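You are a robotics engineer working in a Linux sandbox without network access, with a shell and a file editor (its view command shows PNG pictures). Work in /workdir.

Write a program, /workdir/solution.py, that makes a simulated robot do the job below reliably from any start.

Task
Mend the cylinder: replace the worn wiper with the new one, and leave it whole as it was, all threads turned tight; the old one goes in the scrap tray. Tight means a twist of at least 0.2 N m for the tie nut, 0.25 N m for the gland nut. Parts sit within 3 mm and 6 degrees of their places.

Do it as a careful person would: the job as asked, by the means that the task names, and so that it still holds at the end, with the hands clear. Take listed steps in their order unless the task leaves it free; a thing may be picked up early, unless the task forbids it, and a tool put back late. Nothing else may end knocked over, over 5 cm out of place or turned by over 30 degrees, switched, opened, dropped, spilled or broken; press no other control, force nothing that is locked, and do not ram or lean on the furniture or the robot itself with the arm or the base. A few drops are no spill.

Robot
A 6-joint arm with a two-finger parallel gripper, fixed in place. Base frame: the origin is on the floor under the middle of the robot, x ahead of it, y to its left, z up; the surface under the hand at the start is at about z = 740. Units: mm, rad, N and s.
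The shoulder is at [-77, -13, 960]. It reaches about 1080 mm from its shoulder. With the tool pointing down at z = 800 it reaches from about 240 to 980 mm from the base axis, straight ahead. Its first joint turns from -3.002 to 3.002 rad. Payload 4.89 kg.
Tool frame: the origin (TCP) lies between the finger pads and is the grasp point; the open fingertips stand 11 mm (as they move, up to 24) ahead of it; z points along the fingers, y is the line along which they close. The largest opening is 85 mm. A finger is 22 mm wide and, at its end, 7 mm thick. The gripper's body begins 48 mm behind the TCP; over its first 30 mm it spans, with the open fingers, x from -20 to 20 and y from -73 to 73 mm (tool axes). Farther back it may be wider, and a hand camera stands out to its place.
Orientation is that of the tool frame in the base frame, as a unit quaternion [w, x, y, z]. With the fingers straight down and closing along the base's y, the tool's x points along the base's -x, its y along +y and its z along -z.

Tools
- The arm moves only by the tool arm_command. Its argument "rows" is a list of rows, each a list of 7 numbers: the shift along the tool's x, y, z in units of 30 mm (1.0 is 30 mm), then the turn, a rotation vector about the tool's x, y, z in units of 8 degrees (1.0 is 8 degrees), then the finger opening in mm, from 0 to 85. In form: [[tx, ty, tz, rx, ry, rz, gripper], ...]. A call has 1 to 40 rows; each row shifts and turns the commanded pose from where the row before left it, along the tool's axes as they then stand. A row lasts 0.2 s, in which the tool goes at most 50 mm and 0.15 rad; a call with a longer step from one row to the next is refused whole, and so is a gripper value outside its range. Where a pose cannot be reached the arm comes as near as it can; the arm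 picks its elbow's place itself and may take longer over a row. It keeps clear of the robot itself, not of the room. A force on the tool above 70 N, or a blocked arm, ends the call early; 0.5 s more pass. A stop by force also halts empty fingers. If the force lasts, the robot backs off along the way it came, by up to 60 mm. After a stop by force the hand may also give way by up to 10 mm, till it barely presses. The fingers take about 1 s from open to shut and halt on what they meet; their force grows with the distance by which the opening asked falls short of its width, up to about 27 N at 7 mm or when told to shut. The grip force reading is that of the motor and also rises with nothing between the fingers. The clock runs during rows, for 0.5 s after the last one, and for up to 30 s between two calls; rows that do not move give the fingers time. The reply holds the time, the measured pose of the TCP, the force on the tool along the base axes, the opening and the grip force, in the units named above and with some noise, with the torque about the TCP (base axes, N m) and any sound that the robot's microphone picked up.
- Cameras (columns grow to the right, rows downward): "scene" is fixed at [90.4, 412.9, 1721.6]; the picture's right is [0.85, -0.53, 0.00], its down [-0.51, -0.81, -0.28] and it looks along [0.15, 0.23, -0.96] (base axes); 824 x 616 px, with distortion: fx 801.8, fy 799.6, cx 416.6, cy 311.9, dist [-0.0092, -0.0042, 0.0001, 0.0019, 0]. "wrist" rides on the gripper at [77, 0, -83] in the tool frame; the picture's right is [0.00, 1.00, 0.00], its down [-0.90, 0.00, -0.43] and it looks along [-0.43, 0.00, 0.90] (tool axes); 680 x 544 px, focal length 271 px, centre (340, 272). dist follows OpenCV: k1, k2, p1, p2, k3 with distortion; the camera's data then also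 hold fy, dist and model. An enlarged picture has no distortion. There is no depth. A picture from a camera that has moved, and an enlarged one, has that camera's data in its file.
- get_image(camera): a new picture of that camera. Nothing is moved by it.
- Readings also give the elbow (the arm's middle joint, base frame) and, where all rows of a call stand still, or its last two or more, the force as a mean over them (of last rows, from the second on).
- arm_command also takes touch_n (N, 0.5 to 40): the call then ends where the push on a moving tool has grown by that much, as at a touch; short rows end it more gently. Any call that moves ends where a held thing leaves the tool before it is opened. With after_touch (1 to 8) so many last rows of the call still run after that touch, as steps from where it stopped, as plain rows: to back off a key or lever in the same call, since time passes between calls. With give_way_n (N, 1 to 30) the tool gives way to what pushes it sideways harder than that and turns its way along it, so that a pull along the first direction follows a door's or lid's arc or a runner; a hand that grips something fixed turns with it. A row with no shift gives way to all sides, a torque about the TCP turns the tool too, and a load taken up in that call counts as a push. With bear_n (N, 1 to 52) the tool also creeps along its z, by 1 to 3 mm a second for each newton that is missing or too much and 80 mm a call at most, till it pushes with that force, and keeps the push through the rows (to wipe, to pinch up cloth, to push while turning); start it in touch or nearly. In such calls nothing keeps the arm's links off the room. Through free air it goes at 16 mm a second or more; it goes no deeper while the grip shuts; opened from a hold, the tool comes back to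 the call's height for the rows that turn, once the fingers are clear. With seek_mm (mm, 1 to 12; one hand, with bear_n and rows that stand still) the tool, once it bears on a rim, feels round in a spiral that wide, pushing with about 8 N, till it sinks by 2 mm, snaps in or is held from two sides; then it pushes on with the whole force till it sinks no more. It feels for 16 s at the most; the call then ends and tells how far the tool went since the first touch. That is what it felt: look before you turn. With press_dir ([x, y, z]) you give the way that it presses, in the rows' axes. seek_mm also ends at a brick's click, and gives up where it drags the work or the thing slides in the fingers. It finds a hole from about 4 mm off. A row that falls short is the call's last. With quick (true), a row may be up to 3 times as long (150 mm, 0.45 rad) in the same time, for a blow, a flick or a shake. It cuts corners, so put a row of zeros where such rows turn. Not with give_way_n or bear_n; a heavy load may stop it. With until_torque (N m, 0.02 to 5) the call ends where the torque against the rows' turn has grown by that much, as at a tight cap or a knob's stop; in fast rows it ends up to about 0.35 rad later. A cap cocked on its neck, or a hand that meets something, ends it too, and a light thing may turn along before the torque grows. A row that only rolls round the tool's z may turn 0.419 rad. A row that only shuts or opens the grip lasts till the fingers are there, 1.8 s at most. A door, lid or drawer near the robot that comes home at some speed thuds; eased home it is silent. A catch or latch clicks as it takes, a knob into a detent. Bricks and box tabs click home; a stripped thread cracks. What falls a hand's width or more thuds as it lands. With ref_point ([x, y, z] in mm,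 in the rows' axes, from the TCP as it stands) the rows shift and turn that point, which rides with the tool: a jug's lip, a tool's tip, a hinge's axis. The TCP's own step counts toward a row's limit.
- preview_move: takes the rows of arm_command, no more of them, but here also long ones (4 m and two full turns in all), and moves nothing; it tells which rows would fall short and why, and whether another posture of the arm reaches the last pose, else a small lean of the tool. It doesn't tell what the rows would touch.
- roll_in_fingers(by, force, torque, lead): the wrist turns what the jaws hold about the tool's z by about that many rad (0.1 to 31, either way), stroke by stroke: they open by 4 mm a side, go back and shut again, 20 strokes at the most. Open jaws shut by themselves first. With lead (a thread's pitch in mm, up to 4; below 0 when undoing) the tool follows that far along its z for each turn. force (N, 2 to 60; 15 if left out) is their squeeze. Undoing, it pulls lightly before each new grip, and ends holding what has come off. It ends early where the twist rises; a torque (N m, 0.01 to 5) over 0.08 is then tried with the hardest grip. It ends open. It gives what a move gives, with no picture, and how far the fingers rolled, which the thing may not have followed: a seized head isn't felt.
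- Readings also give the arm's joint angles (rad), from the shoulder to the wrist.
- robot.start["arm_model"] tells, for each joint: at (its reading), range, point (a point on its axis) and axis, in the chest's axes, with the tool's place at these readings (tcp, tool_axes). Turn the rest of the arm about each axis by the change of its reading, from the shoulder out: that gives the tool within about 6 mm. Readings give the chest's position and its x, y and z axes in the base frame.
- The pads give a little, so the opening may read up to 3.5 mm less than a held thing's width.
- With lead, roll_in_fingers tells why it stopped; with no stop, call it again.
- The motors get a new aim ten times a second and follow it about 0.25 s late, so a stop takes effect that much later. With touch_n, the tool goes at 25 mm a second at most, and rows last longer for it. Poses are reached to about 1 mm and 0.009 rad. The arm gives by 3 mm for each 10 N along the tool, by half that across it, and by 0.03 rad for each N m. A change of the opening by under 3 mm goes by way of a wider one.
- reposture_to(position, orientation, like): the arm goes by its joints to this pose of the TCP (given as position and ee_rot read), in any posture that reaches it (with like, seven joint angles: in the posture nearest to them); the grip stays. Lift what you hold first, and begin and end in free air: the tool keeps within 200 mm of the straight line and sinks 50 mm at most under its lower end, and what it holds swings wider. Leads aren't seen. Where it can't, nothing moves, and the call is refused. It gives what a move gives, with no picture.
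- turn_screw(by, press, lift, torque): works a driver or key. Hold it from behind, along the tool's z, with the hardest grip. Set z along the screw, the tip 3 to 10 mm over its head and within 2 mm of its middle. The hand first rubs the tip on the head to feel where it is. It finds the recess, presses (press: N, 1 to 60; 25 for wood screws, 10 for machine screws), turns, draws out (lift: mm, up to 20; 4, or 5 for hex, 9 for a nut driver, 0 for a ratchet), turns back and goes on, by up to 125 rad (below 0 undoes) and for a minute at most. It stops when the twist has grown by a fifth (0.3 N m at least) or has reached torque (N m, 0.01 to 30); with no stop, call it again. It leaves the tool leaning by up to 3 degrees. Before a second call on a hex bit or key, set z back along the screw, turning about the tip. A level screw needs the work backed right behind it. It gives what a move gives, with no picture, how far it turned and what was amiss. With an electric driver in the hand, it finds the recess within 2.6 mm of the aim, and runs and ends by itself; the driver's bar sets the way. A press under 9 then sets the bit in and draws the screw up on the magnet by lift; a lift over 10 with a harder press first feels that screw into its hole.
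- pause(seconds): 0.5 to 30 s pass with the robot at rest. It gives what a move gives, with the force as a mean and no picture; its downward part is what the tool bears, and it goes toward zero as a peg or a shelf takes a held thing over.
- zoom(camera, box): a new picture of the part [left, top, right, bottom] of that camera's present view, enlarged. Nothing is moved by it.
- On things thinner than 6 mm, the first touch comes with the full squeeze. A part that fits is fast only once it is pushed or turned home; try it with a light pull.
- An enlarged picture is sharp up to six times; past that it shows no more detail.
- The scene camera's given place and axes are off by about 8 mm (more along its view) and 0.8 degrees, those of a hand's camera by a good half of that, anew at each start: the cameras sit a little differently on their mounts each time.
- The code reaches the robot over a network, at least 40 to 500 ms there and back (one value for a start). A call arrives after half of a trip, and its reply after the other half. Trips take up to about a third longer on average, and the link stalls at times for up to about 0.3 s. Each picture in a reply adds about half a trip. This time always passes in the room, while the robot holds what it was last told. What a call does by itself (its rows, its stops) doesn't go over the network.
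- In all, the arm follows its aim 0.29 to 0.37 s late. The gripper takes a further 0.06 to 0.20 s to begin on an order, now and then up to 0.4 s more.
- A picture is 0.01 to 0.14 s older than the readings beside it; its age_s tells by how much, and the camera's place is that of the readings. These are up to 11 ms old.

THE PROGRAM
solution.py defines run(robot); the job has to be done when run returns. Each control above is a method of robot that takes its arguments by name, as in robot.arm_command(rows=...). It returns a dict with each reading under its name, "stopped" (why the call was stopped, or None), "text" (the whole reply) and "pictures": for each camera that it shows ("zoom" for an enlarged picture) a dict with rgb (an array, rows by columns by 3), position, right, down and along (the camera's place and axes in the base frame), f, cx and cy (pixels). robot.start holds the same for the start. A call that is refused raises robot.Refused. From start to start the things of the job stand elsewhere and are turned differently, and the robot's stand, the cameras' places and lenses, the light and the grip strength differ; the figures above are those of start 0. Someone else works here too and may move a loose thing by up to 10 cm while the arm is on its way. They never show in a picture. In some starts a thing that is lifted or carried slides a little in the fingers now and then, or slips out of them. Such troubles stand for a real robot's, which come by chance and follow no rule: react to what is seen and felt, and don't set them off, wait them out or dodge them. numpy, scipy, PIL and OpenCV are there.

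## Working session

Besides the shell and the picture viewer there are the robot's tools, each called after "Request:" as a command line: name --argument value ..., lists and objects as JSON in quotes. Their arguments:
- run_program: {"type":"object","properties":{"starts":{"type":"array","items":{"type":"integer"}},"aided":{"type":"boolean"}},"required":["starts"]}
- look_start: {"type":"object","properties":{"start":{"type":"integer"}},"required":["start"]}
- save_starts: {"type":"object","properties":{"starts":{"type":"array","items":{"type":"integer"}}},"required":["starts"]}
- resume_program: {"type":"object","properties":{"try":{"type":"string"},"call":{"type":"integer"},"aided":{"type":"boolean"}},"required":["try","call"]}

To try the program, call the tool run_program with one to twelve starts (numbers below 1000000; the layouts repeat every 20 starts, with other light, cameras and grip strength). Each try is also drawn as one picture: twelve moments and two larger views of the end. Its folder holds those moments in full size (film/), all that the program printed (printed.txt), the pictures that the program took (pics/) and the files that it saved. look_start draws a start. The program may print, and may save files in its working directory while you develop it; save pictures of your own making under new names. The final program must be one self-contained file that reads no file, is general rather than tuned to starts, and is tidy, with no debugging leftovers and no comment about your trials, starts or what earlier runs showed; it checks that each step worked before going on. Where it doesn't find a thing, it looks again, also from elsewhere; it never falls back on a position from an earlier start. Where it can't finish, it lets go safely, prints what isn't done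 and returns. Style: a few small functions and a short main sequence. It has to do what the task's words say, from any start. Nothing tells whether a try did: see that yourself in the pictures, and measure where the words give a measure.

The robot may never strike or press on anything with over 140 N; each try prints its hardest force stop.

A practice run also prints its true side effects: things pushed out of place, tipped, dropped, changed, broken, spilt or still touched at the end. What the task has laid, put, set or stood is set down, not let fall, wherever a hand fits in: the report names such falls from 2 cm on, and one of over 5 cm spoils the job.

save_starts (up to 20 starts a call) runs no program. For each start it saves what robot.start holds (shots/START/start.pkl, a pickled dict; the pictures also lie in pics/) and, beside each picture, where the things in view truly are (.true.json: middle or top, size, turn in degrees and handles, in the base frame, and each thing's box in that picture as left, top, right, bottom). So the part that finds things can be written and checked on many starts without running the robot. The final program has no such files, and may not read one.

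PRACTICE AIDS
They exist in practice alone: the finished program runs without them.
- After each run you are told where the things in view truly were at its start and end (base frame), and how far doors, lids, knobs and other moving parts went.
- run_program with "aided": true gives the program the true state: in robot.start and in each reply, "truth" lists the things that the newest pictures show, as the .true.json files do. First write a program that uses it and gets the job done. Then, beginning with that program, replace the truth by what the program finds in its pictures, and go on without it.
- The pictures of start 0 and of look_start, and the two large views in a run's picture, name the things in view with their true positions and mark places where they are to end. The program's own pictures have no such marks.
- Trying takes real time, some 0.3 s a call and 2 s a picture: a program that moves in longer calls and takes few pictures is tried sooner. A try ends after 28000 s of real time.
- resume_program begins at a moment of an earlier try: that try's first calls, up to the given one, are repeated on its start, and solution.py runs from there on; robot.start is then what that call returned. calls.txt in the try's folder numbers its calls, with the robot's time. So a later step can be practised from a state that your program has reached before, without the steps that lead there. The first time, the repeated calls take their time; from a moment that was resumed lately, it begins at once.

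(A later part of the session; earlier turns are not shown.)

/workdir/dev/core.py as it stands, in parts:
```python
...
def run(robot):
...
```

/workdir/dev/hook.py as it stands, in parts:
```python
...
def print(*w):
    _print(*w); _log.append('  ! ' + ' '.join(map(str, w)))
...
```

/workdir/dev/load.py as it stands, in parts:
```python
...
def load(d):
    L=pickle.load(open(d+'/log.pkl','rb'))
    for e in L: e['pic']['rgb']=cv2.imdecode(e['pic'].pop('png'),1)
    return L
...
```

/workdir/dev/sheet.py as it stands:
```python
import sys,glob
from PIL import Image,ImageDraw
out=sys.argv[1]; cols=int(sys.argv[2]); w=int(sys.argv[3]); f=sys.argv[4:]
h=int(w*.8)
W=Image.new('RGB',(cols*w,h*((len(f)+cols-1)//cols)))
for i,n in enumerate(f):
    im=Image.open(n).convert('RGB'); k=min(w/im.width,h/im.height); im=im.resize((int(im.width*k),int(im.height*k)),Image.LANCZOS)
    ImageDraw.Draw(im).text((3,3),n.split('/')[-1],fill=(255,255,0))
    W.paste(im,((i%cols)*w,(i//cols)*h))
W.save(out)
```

Request:
run_program --starts '[100,101,102,103,104,105,106,107,108,109]'

```text
start 100: the program ran to its end; ended at 658 s after 413 calls; force stops 0; side effects: none; picture: runs/028_start100/film.png
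truly, at the start (base frame, mm): piston rod middle [280.0, 670.0, 835.0], turned 0.0 degrees; cylinder head middle [297.0, 670.0, 834.0], turned 0.0 degrees; wiper middle [113.0, 683.0, 745.0], turned 27.0 degrees; tie nut middle [241.0, 631.0, 844.0], turned 0.0 degrees; tie nut middle [241.0, 709.0, 844.0], turned 0.0 degrees; tie nut middle [319.0, 631.0, 844.0], turned 0.0 degrees; tie nut middle [319.0, 709.0, 844.0], turned 0.0 degrees; port cap middle [204.0, 670.0, 776.0], turned 0.0 degrees; port cap middle [356.0, 670.0, 847.0], turned 0.0 degrees; gland nut middle [280.0, 670.0, 859.0], turned 0.0 degrees; clamp pad middle [280.0, 670.0, 896.0], turned 0.0 degrees; scrap top [318.0, 519.0, 744.0], turned 47.0 degrees
truly, at the end (base frame, mm): piston rod middle [280.0, 670.0, 835.0], turned 0.0 degrees; cylinder head middle [297.0, 670.0, 834.0], turned 0.0 degrees; tie nut middle [241.0, 631.0, 844.0], turned -19.0 degrees; tie nut middle [241.0, 709.0, 844.0], turned -13.0 degrees; tie nut middle [319.0, 631.0, 844.0], turned -23.0 degrees; tie nut middle [319.0, 709.0, 844.0], turned -24.0 degrees; port cap middle [204.0, 670.0, 776.0], turned 0.0 degrees; port cap middle [356.0, 670.0, 847.0], turned 0.0 degrees; gland nut middle [280.0, 670.0, 859.0], turned 56.0 degrees; clamp pad middle [280.0, 670.0, 896.0], turned -15.0 degrees; worn wiper middle [316.0, 519.0, 749.0], turned 37.0 degrees; scrap top [318.0, 519.0, 744.0], turned 47.0 degrees; scrap tray middle [318.0, 519.0, 754.0], turned 47.0 degrees; leaflet middle [133.0, 888.0, 873.0], turned -3.0 degrees
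The cylinder is mended.

start 101: the program ran to its end; ended at 838 s after 498 calls; force stops 0; side effects: none; picture: runs/028_start101/film.png
truly, at the start (base frame, mm): cylinder barrel middle [672.0, 417.0, 793.0], turned -45.0 degrees; cylinder head middle [684.0, 405.0, 834.0], turned -45.0 degrees; wiper middle [810.0, 272.0, 745.0], turned 29.0 degrees; tie nut middle [617.0, 417.0, 844.0], turned -45.0 degrees; tie nut middle [672.0, 472.0, 844.0], turned -45.0 degrees; tie nut middle [672.0, 362.0, 844.0], turned -45.0 degrees; tie nut middle [727.0, 417.0, 844.0], turned -45.0 degrees; port cap middle [618.0, 471.0, 776.0], turned -45.0 degrees; port cap middle [725.0, 364.0, 847.0], turned -45.0 degrees; gland nut middle [672.0, 417.0, 859.0], turned -45.0 degrees; clamp pad middle [672.0, 417.0, 896.0], turned -45.0 degrees; scrap top [636.0, 217.0, 744.0], turned 25.0 degrees
truly, at the end (base frame, mm): piston rod middle [672.0, 418.0, 835.0], turned -45.0 degrees; cylinder head middle [684.0, 405.0, 834.0], turned -45.0 degrees; tie nut middle [617.0, 417.0, 844.0], turned -65.0 degrees; tie nut middle [672.0, 472.0, 844.0], turned -58.0 degrees; tie nut middle [672.0, 362.0, 844.0], turned -69.0 degrees; tie nut middle [727.0, 417.0, 844.0], turned -65.0 degrees; port cap middle [618.0, 471.0, 776.0], turned -45.0 degrees; port cap middle [725.0, 364.0, 847.0], turned -45.0 degrees; gland nut middle [672.0, 417.0, 859.0], turned -4.0 degrees; clamp pad middle [672.0, 418.0, 896.0], turned 62.0 degrees; worn wiper middle [635.0, 218.0, 749.0], turned 15.0 degrees; scrap top [636.0, 217.0, 744.0], turned 25.0 degrees; scrap tray middle [636.0, 217.0, 754.0], turned 25.0 degrees; leaflet middle [850.0, 548.0, 873.0], turned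 -52.0 degrees
Mishap: the gland nut left the fingers.
Mishap: the clamp pad left the fingers.
The cylinder is mended.

start 102: the program ran to its end; ended at 674 s after 373 calls; force stops 0; side effects: none; picture: runs/028_start102/film.png
truly, at the start (base frame, mm): cylinder barrel middle [742.0, 347.0, 793.0], turned -45.0 degrees; piston rod middle [742.0, 347.0, 835.0], turned -45.0 degrees; cylinder head middle [754.0, 335.0, 834.0], turned -45.0 degrees; wiper middle [696.0, 149.0, 745.0], turned -157.0 degrees; tie nut middle [687.0, 347.0, 844.0], turned -45.0 degrees; tie nut middle [742.0, 402.0, 844.0], turned -45.0 degrees; tie nut middle [742.0, 291.0, 844.0], turned -45.0 degrees; tie nut middle [798.0, 347.0, 844.0], turned -45.0 degrees; port cap middle [689.0, 400.0, 776.0], turned -45.0 degrees; port cap middle [796.0, 293.0, 847.0], turned -45.0 degrees; gland nut middle [742.0, 347.0, 859.0], turned -45.0 degrees; clamp pad middle [742.0, 347.0, 896.0], turned -45.0 degrees; scrap top [892.0, 132.0, 744.0], turned 82.0 degrees
truly, at the end (base frame, mm): cylinder head middle [754.0, 335.0, 834.0], turned -45.0 degrees; tie nut middle [687.0, 347.0, 844.0], turned -62.0 degrees; tie nut middle [742.0, 402.0, 844.0], turned -55.0 degrees; tie nut middle [742.0, 291.0, 844.0], turned -72.0 degrees; tie nut middle [798.0, 347.0, 844.0], turned -67.0 degrees; port cap middle [689.0, 400.0, 776.0], turned -45.0 degrees; port cap middle [796.0, 293.0, 847.0], turned -45.0 degrees; gland nut middle [742.0, 347.0, 859.0], turned 8.0 degrees; clamp pad middle [743.0, 346.0, 896.0], turned -45.0 degrees; worn wiper middle [891.0, 132.0, 749.0], turned -89.0 degrees; scrap top [892.0, 132.0, 744.0], turned 82.0 degrees; leaflet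 middle [870.0, 525.0, 873.0], turned -34.0 degrees; scrap tray middle [892.0, 132.0, 754.0], turned 82.0 degrees
The cylinder is mended.

start 103: the program ran to its end; ended at 657 s after 402 calls; force stops 0; side effects: none; picture: runs/028_start103/film.png
truly, at the start (base frame, mm): cylinder barrel middle [778.0, 311.0, 793.0], turned -45.0 degrees; piston rod middle [778.0, 311.0, 835.0], turned -45.0 degrees; cylinder head middle [790.0, 299.0, 834.0], turned -45.0 degrees; wiper middle [622.0, 447.0, 745.0], turned 61.0 degrees; tie nut middle [723.0, 311.0, 844.0], turned -45.0 degrees; tie nut middle [778.0, 366.0, 844.0], turned -45.0 degrees; tie nut middle [778.0, 256.0, 844.0], turned -45.0 degrees; tie nut middle [833.0, 311.0, 844.0], turned -45.0 degrees; port cap middle [724.0, 365.0, 776.0], turned -45.0 degrees; port cap middle [832.0, 258.0, 847.0], turned -45.0 degrees; gland nut middle [778.0, 311.0, 859.0], turned -45.0 degrees; clamp pad middle [778.0, 311.0, 896.0], turned -45.0 degrees; scrap top [935.0, 231.0, 744.0], turned 155.0 degrees
truly, at the end (base frame, mm): piston rod middle [778.0, 311.0, 835.0], turned -45.0 degrees; cylinder head middle [790.0, 299.0, 834.0], turned -45.0 degrees; tie nut middle [723.0, 311.0, 844.0], turned -59.0 degrees; tie nut middle [778.0, 366.0, 844.0], turned -62.0 degrees; tie nut middle [778.0, 256.0, 844.0], turned -65.0 degrees; tie nut middle [833.0, 311.0, 844.0], turned -72.0 degrees; port cap middle [724.0, 365.0, 776.0], turned -45.0 degrees; port cap middle [832.0, 258.0, 847.0], turned -45.0 degrees; gland nut middle [778.0, 311.0, 859.0], turned 12.0 degrees; clamp pad middle [778.0, 311.0, 896.0], turned -57.0 degrees; worn wiper middle [933.0, 230.0, 749.0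], turned -35.0 degrees; scrap top [935.0, 231.0, 744.0], turned 155.0 degrees; scrap tray middle [935.0, 231.0, 754.0], turned 155.0 degrees; leaflet middle [867.0, 564.0, 873.0], turned -43.0 degrees
Mishap: the fingers did not shut on the clamp pad.
The cylinder is mended.

start 104: the program ran to its end; ended at 664 s after 392 calls; force stops 0; side effects: none; picture: runs/028_start104/film.png
truly, at the start (base frame, mm): cylinder barrel middle [707.0, 382.0, 793.0], turned -45.0 degrees; piston rod middle [707.0, 382.0, 835.0], turned -45.0 degrees; cylinder head middle [719.0, 370.0, 834.0], turned -45.0 degrees; wiper middle [773.0, 495.0, 745.0], turned 159.0 degrees; tie nut middle [652.0, 382.0, 844.0], turned -45.0 degrees; tie nut middle [707.0, 437.0, 844.0], turned -45.0 degrees; tie nut middle [707.0, 327.0, 844.0], turned -45.0 degrees; tie nut middle [762.0, 382.0, 844.0], turned -45.0 degrees; port cap middle [653.0, 436.0, 776.0], turned -45.0 degrees; port cap middle [761.0, 328.0, 847.0], turned -45.0 degrees; gland nut middle [707.0, 382.0, 859.0], turned -45.0 degrees; clamp pad middle [707.0, 382.0, 896.0], turned -45.0 degrees; scrap top [587.0, 308.0, 744.0], turned -56.0 degrees; scrap tray middle [587.0, 308.0, 754.0], turned -56.0 degrees
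truly, at the end (base frame, mm): piston rod middle [707.0, 382.0, 835.0], turned -47.0 degrees; cylinder head middle [719.0, 370.0, 834.0], turned -45.0 degrees; tie nut middle [652.0, 382.0, 844.0], turned -66.0 degrees; tie nut middle [707.0, 437.0, 844.0], turned -58.0 degrees; tie nut middle [707.0, 327.0, 844.0], turned -69.0 degrees; tie nut middle [762.0, 382.0, 844.0], turned -66.0 degrees; port cap middle [653.0, 436.0, 776.0], turned -45.0 degrees; port cap middle [761.0, 328.0, 847.0], turned -45.0 degrees; gland nut middle [707.0, 382.0, 859.0], turned -1.0 degrees; clamp pad middle [707.0, 382.0, 896.0], turned -46.0 degrees; worn wiper middle [585.0, 309.0, 749.0], turned -47.0 degrees; scrap top [587.0, 308.0, 744.0], turned -56.0 degrees; scrap tray middle [587.0, 308.0, 754.0], turned -56.0 degrees; leaflet middle [875.0, 588.0, 873.0], turned -45.0 degrees
The cylinder is mended.

start 105: the program ran to its end; ended at 683 s after 410 calls; force stops 0; side effects: none; picture: runs/028_start105/film.png
truly, at the start (base frame, mm): cylinder barrel middle [566.0, 382.0, 793.0], turned -45.0 degrees; piston rod middle [566.0, 382.0, 835.0], turned -45.0 degrees; cylinder head middle [578.0, 370.0, 834.0], turned -45.0 degrees; wiper middle [576.0, 208.0, 745.0], turned 60.0 degrees; tie nut middle [510.0, 382.0, 844.0], turned -45.0 degrees; tie nut middle [566.0, 437.0, 844.0], turned -45.0 degrees; tie nut middle [566.0, 327.0, 844.0], turned -45.0 degrees; tie nut middle [621.0, 382.0, 844.0], turned -45.0 degrees; port cap middle [512.0, 436.0, 776.0], turned -45.0 degrees; port cap middle [619.0, 328.0, 847.0], turned -45.0 degrees; gland nut middle [566.0, 382.0, 859.0], turned -45.0 degrees; clamp pad middle [566.0, 382.0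, 896.0], turned -45.0 degrees; scrap top [694.0, 143.0, 744.0], turned -151.0 degrees; scrap tray middle [694.0, 143.0, 754.0], turned -151.0 degrees
truly, at the end (base frame, mm): cylinder barrel middle [566.0, 382.0, 793.0], turned -45.0 degrees; piston rod middle [566.0, 382.0, 835.0], turned -45.0 degrees; cylinder head middle [578.0, 370.0, 834.0], turned -45.0 degrees; tie nut middle [510.0, 382.0, 844.0], turned -65.0 degrees; tie nut middle [566.0, 437.0, 844.0], turned -61.0 degrees; tie nut middle [566.0, 327.0, 844.0], turned -69.0 degrees; tie nut middle [621.0, 382.0, 844.0], turned -66.0 degrees; port cap middle [512.0, 436.0, 776.0], turned -45.0 degrees; port cap middle [619.0, 328.0, 847.0], turned -45.0 degrees; gland nut middle [566.0, 382.0, 859.0], turned -2.0 degrees; clamp pad middle [566.0, 382.0, 896.0], turned -47.0 degrees; worn wiper middle [694.0, 144.0, 749.0], turned 22.0 degrees; scrap top [694.0, 143.0, 744.0], turned -151.0 degrees; leaflet middle [668.0, 601.0, 873.0], turned -36.0 degrees; scrap tray middle [694.0, 143.0, 754.0], turned -151.0 degrees
The cylinder is mended.

start 106: the program ran to its end; ended at 642 s after 418 calls; force stops 0; side effects: none; picture: runs/028_start106/film.png
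truly, at the start (base frame, mm): cylinder head middle [820.0, -147.0, 834.0], turned -90.0 degrees; wiper middle [657.0, -179.0, 745.0], turned -134.0 degrees; tie nut middle [781.0, -91.0, 844.0], turned -90.0 degrees; tie nut middle [859.0, -91.0, 844.0], turned -90.0 degrees; tie nut middle [781.0, -169.0, 844.0], turned -90.0 degrees; tie nut middle [859.0, -169.0, 844.0], turned -90.0 degrees; port cap middle [820.0, -54.0, 776.0], turned -90.0 degrees; port cap middle [820.0, -206.0, 847.0], turned -90.0 degrees; gland nut middle [820.0, -130.0, 859.0], turned -90.0 degrees; clamp pad middle [820.0, -130.0, 896.0], turned -90.0 degrees; scrap top [851.0, -310.0, 744.0], turned 37.0 degrees
truly, at the end (base frame, mm): cylinder head middle [820.0, -147.0, 834.0], turned -90.0 degrees; tie nut middle [781.0, -91.0, 844.0], turned -109.0 degrees; tie nut middle [859.0, -91.0, 844.0], turned -103.0 degrees; tie nut middle [781.0, -169.0, 844.0], turned -115.0 degrees; tie nut middle [859.0, -169.0, 844.0], turned -113.0 degrees; port cap middle [820.0, -54.0, 776.0], turned -90.0 degrees; port cap middle [820.0, -206.0, 847.0], turned -90.0 degrees; gland nut middle [820.0, -130.0, 859.0], turned -47.0 degrees; clamp pad middle [820.0, -130.0, 896.0], turned -90.0 degrees; worn wiper middle [850.0, -311.0, 749.0], turned -133.0 degrees; scrap top [851.0, -310.0, 744.0], turned 37.0 degrees; scrap tray middle [851.0, -310.0, 754.0], turned 37.0 degrees; leaflet middle [1065.0, -140.0, 873.0], turned -95.0 degrees
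The cylinder is mended.

start 107: the program ran to its end; ended at 720 s after 444 calls; force stops 0; side effects: none; picture: runs/028_start107/film.png
truly, at the start (base frame, mm): cylinder barrel middle [636.0, 382.0, 793.0], turned -45.0 degrees; piston rod middle [636.0, 382.0, 835.0], turned -45.0 degrees; cylinder head middle [648.0, 370.0, 834.0], turned -45.0 degrees; wiper middle [488.0, 363.0, 745.0], turned 67.0 degrees; tie nut middle [581.0, 382.0, 844.0], turned -45.0 degrees; tie nut middle [636.0, 437.0, 844.0], turned -45.0 degrees; tie nut middle [636.0, 327.0, 844.0], turned -45.0 degrees; tie nut middle [691.0, 382.0, 844.0], turned -45.0 degrees; port cap middle [583.0, 436.0, 776.0], turned -45.0 degrees; port cap middle [690.0, 328.0, 847.0], turned -45.0 degrees; gland nut middle [636.0, 382.0, 859.0], turned -45.0 degrees; clamp pad middle [636.0, 382.0, 896.0], turned -45.0 degrees; scrap top [577.0, 239.0, 744.0], turned -22.0 degrees; scrap tray middle [577.0, 239.0, 754.0], turned -22.0 degrees
truly, at the end (base frame, mm): cylinder barrel middle [636.0, 382.0, 793.0], turned -45.0 degrees; piston rod middle [636.0, 382.0, 835.0], turned -45.0 degrees; cylinder head middle [648.0, 370.0, 834.0], turned -45.0 degrees; tie nut middle [581.0, 382.0, 844.0], turned -62.0 degrees; tie nut middle [636.0, 437.0, 844.0], turned -58.0 degrees; tie nut middle [636.0, 327.0, 844.0], turned -69.0 degrees; tie nut middle [691.0, 382.0, 844.0], turned -66.0 degrees; port cap middle [583.0, 436.0, 776.0], turned -45.0 degrees; port cap middle [690.0, 328.0, 847.0], turned -45.0 degrees; gland nut middle [636.0, 382.0, 859.0], turned -5.0 degrees; clamp pad middle [636.0, 382.0, 896.0], turned -35.0 degrees; worn wiper middle [576.0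, 237.0, 749.0], turned -31.0 degrees; scrap top [577.0, 239.0, 744.0], turned -22.0 degrees; scrap tray middle [577.0, 239.0, 754.0], turned -22.0 degrees; leaflet middle [861.0, 490.0, 873.0], turned -39.0 degrees
Mishap: the fingers did not shut on the gland nut.
The cylinder is mended.

start 108: the program ran to its end; ended at 659 s after 385 calls; force stops 0; side effects: none; picture: runs/028_start108/film.png
truly, at the start (base frame, mm): cylinder barrel middle [707.0, 311.0, 793.0], turned -45.0 degrees; piston rod middle [707.0, 311.0, 835.0], turned -45.0 degrees; cylinder head middle [719.0, 299.0, 834.0], turned -45.0 degrees; wiper middle [640.0, 191.0, 745.0], turned 176.0 degrees; tie nut middle [652.0, 311.0, 844.0], turned -45.0 degrees; tie nut middle [707.0, 366.0, 844.0], turned -45.0 degrees; tie nut middle [707.0, 256.0, 844.0], turned -45.0 degrees; tie nut middle [762.0, 311.0, 844.0], turned -45.0 degrees; port cap middle [653.0, 365.0, 776.0], turned -45.0 degrees; port cap middle [761.0, 258.0, 847.0], turned -45.0 degrees; gland nut middle [707.0, 311.0, 859.0], turned -45.0 degrees; clamp pad middle [707.0, 311.0, 896.0], turned -45.0 degrees; scrap top [869.0, 268.0, 744.0], turned 76.0 degrees
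truly, at the end (base frame, mm): piston rod middle [707.0, 311.0, 835.0], turned -45.0 degrees; cylinder head middle [719.0, 299.0, 834.0], turned -45.0 degrees; tie nut middle [652.0, 311.0, 844.0], turned -62.0 degrees; tie nut middle [707.0, 366.0, 844.0], turned -61.0 degrees; tie nut middle [707.0, 256.0, 844.0], turned -69.0 degrees; tie nut middle [762.0, 311.0, 844.0], turned -69.0 degrees; port cap middle [653.0, 365.0, 776.0], turned -45.0 degrees; port cap middle [761.0, 258.0, 847.0], turned -45.0 degrees; gland nut middle [707.0, 311.0, 859.0], turned 13.0 degrees; clamp pad middle [707.0, 311.0, 896.0], turned -45.0 degrees; worn wiper middle [868.0, 269.0, 749.0], turned -40.0 degrees; scrap top [869.0, 268.0, 744.0], turned 76.0 degrees; scrap tray middle [869.0, 268.0, 754.0], turned 76.0 degrees; leaflet middle [872.0, 519.0, 873.0], turned -45.0 degrees
The cylinder is mended.

start 109: the program ran to its end; ended at 719 s after 403 calls; force stops 0; side effects: none; picture: runs/028_start109/film.png
truly, at the start (base frame, mm): cylinder barrel middle [720.0, -180.0, 793.0], turned -90.0 degrees; cylinder head middle [720.0, -197.0, 834.0], turned -90.0 degrees; wiper middle [709.0, -413.0, 745.0], turned -73.0 degrees; tie nut middle [681.0, -141.0, 844.0], turned -90.0 degrees; tie nut middle [759.0, -141.0, 844.0], turned -90.0 degrees; tie nut middle [681.0, -219.0, 844.0], turned -90.0 degrees; tie nut middle [759.0, -219.0, 844.0], turned -90.0 degrees; port cap middle [720.0, -104.0, 776.0], turned -90.0 degrees; port cap middle [720.0, -256.0, 847.0], turned -90.0 degrees; gland nut middle [720.0, -180.0, 859.0], turned -90.0 degrees; clamp pad middle [720.0, -180.0, 896.0], turned -90.0 degrees; scrap top [789.0, -334.0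, 744.0], turned 177.0 degrees
truly, at the end (base frame, mm): piston rod middle [720.0, -180.0, 835.0], turned -90.0 degrees; cylinder head middle [720.0, -197.0, 834.0], turned -90.0 degrees; tie nut middle [681.0, -141.0, 844.0], turned -107.0 degrees; tie nut middle [759.0, -141.0, 844.0], turned -106.0 degrees; tie nut middle [681.0, -219.0, 844.0], turned -110.0 degrees; tie nut middle [759.0, -219.0, 844.0], turned -114.0 degrees; port cap middle [720.0, -104.0, 776.0], turned -90.0 degrees; port cap middle [720.0, -256.0, 847.0], turned -90.0 degrees; gland nut middle [720.0, -180.0, 859.0], turned -36.0 degrees; clamp pad middle [720.0, -180.0, 896.0], turned -89.0 degrees; worn wiper middle [789.0, -332.0, 749.0], turned -20.0 degrees; scrap top [789.0, -334.0, 744.0], turned 177.0 degrees; scrap tray middle [789.0, -334.0, 754.0], turned 177.0 degrees; leaflet middle [981.0, -147.0, 873.0], turned -90.0 degrees
The cylinder is mended.
```

```bash
cd /workdir && cmp solution.py runs/028_start100/solution.py && echo same; ls runs/028_start101 runs/028_start101/film; ls runs/028_start101/pics | tail -8; tail -5 runs/028_start101/calls.txt | cut -c1-250
```

```text
same
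runs/028_start101:
calls.txt
film
film.png
pics
printed.txt
solution.py

runs/028_start101/film:
00_0s.png
01_48s.png
02_71s.png
03_107s.png
04_154s.png
05_196s.png
06_275s.png
07_344s.png
08_477s.png
09_661s.png
10_733s.png
11_838s.png
523_zoom.json
523_zoom.png
535_zoom.json
535_zoom.png
538_zoom.json
538_zoom.png
549_zoom.json
549_zoom.png
494 833.2 s arm_command
495 834.3 s arm_command
496 835.4 s pause
497 835.5 s zoom
498 837.5 s arm_command
```

View /workdir/runs/028_start101/film.png

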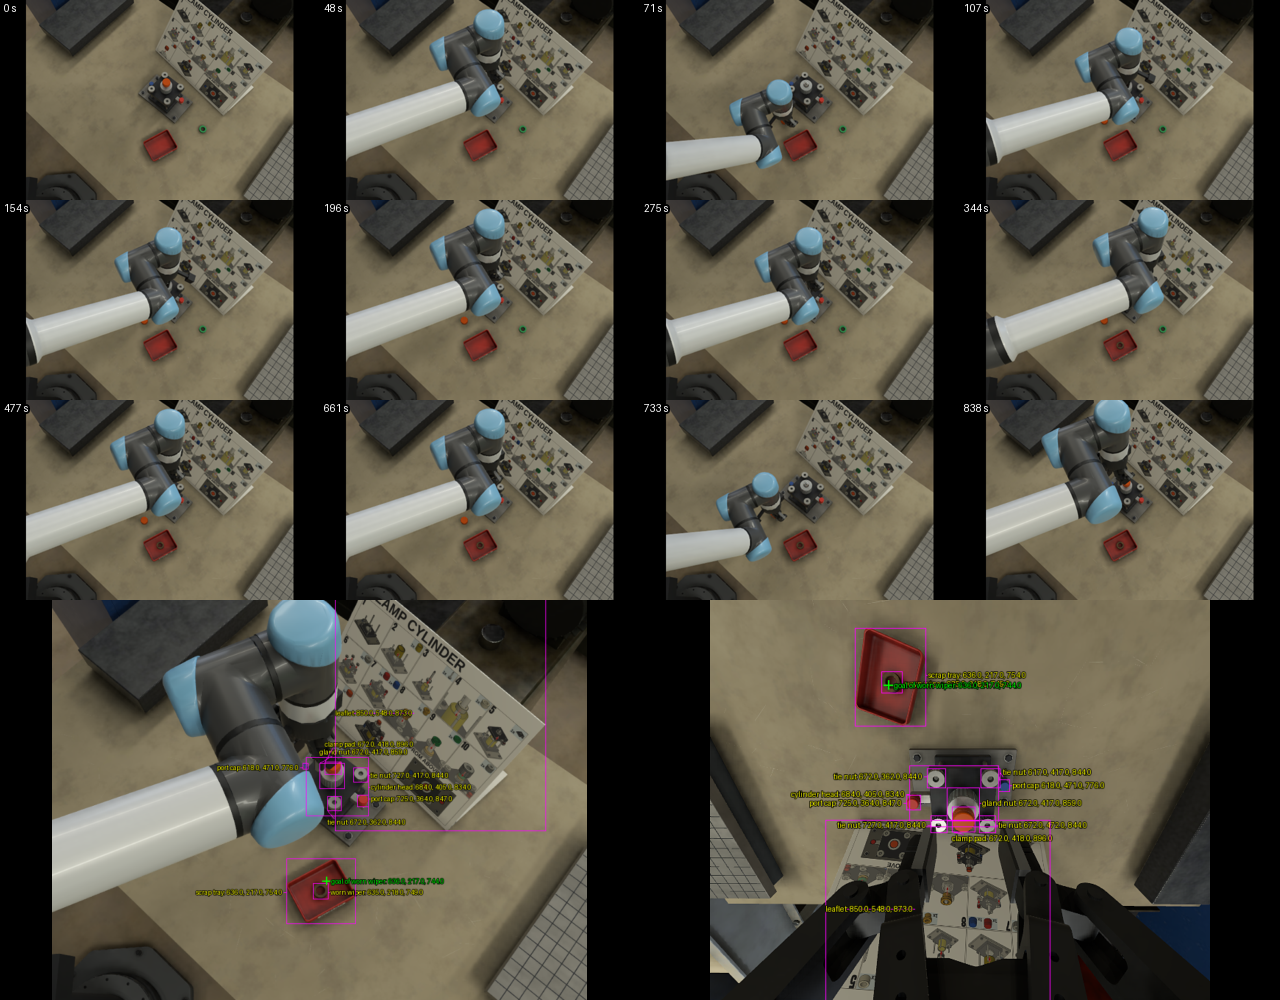

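```bash
cd /workdir && cat > /tmp/pick.py <<'E'
import glob,json,numpy as np,subprocess
from PIL import Image
out=[];fin=[]
for s in range(100,110):
    Z=sorted(glob.glob(f'runs/028_start{s}/pics/*_zoom.png'))
    G=[]
    for f in Z:
        a=np.array(Image.open(f).convert('RGB')).astype(float)+6
        h,w,_=a.shape; c=a[h//4:3*h//4,w//4:3*w//4]
        if (((c[...,1]-c[...,0])/(c[...,1]+c[...,0]))>0.15).mean()>0.03: G.append(f)
    print(s,[g.split('/')[-1][:3] for g in G],Z[-1][-12:])
    out.append(G); fin.append(Z[-1])
json.dump([out,fin],open('/tmp/p.json','w'))
E
python3 /tmp/pick.py; cat runs/028_start100/pics/$(ls runs/028_start100/pics | grep zoom.json | tail -1)
```

```text
100 ['307', '321', '324', '333', '336'] 459_zoom.png
101 ['322', '333', '337', '347', '350'] 549_zoom.png
102 ['277', '288', '291', '299', '303'] 420_zoom.png
103 ['269', '284', '287', '298', '301'] 448_zoom.png
104 ['278', '294', '297', '309', '312'] 440_zoom.png
105 ['295', '311', '314', '323', '326'] 458_zoom.png
106 ['307', '325', '328', '336', '339'] 464_zoom.png
107 ['307', '321', '324', '333', '336', '363'] 493_zoom.png
108 ['286', '300', '303', '312', '315'] 433_zoom.png
109 ['301', '317', '320', '331', '334'] 451_zoom.png
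{"position": [278.8, 592.5, 1037.0], "right": [-1.0, 0.0067, -0.0012], "down": [0.0055, 0.9016, 0.4326], "along": [0.0039, 0.4326, -0.9016], "f": 1110.2, "cx": 364.6, "cy": 251.5, "age_s": 0.042}
```

```bash
cd /workdir && python3 - <<'E'
import json,subprocess
out,fin=json.load(open('/tmp/p.json'))
subprocess.run(['python3','dev/sheet.py','v/028_wiper.png','5','320']+[g[3] for g in out])
subprocess.run(['python3','dev/sheet.py','v/028_final.png','5','320']+fin)
E
```

```text
(no output)
```

View /workdir/v/028_wiper.png

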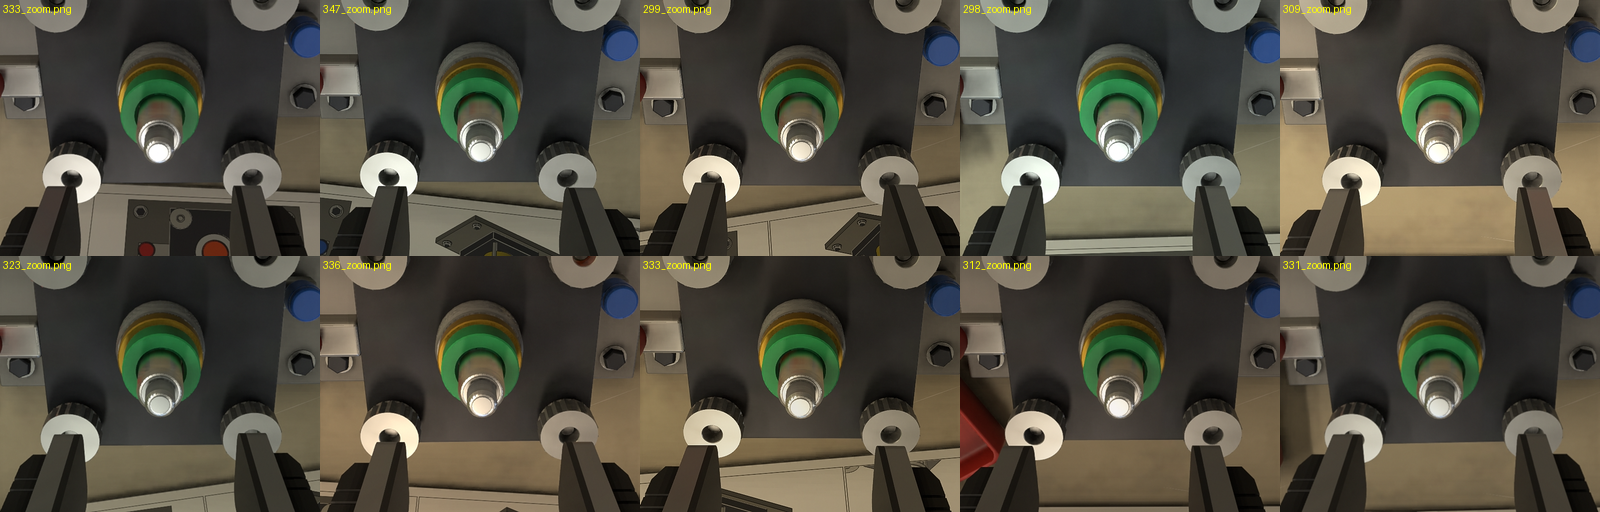

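View /workdir/v/028_final.png

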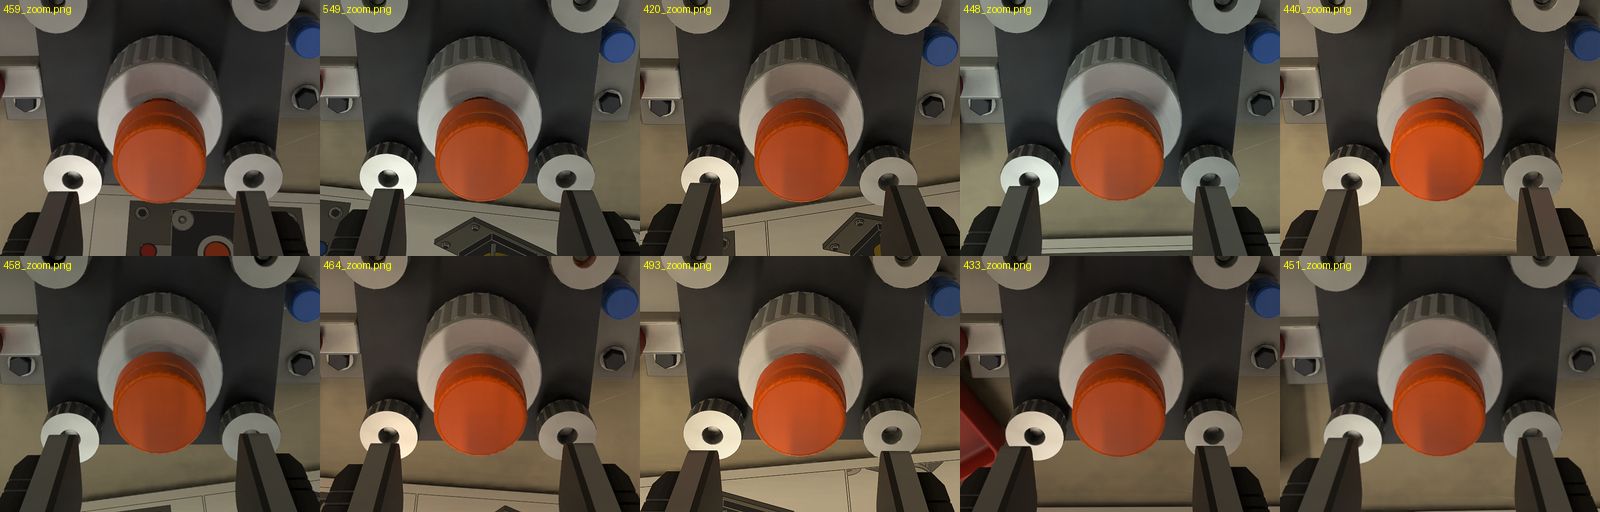

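```bash
cd /workdir && for s in 103 107; do echo $s; ls runs/028_start$s/pics | grep png | tail -16 | tr '\n' ' '; echo; done; python3 - <<'E'
import json,glob
for s in (103,107):
    for f in sorted(glob.glob(f'runs/028_start{s}/pics/*.json'))[-16:]:
        j=json.load(open(f)); print(s,f.split('/')[-1],j['position'])
E
```

```text
103
298_zoom.png 301_zoom.png 304_wrist.png 307_zoom.png 320_zoom.png 323_zoom.png 397_zoom.png 400_zoom.png 403_wrist.png 406_zoom.png 419_zoom.png 422_wrist.png 425_zoom.png 436_zoom.png 440_zoom.png 448_zoom.png 
107
333_zoom.png 336_zoom.png 339_wrist.png 342_zoom.png 363_zoom.png 366_wrist.png 370_zoom.png 387_zoom.png 390_zoom.png 461_zoom.png 464_zoom.png 468_wrist.png 471_zoom.png 482_zoom.png 485_zoom.png 493_zoom.png 
103 298_zoom.json [724.6, 258.0, 1037.5]
103 301_zoom.json [723.9, 256.9, 1037.5]
103 304_wrist.json [708.1, 243.4, 1146.8]
103 307_zoom.json [685.7, 110.8, 1037.3]
103 320_zoom.json [683.7, 112.1, 1037.6]
103 323_zoom.json [723.6, 257.7, 1037.2]
103 397_zoom.json [724.0, 257.4, 1037.4]
103 400_zoom.json [724.0, 257.4, 1037.4]
103 403_wrist.json [708.6, 242.4, 1146.6]
103 406_zoom.json [629.8, 164.5, 1037.6]
103 419_zoom.json [723.3, 257.9, 1038.9]
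103 422_wrist.json [709.2, 243.8, 1147.4]
103 425_zoom.json [578.3, 213.3, 1036.7]
103 436_zoom.json [577.9, 214.4, 1037.1]
103 440_zoom.json [723.0, 257.1, 1037.2]
103 448_zoom.json [723.9, 257.0, 1037.1]
107 333_zoom.json [580.9, 326.0, 1038.2]
107 336_zoom.json [582.6, 327.6, 1037.4]
107 339_wrist.json [566.5, 312.7, 1147.6]
107 342_zoom.json [368.7, 353.5, 1038.7]
107 363_zoom.json [584.7, 329.1, 1037.5]
107 366_wrist.json [565.1, 311.7, 1146.6]
107 370_zoom.json [446.8, 312.0, 1039.0]
107 387_zoom.json [445.7, 311.4, 1038.2]
107 390_zoom.json [581.3, 326.6, 1036.4]
107 461_zoom.json [583.3, 326.0, 1039.6]
107 464_zoom.json [581.1, 327.5, 1038.0]
107 468_wrist.json [566.2, 312.1, 1146.5]
107 471_zoom.json [409.6, 237.4, 1040.1]
107 482_zoom.json [409.8, 238.3, 1037.7]
107 485_zoom.json [578.7, 328.7, 1037.2]
107 493_zoom.json [581.5, 328.2, 1038.3]
```

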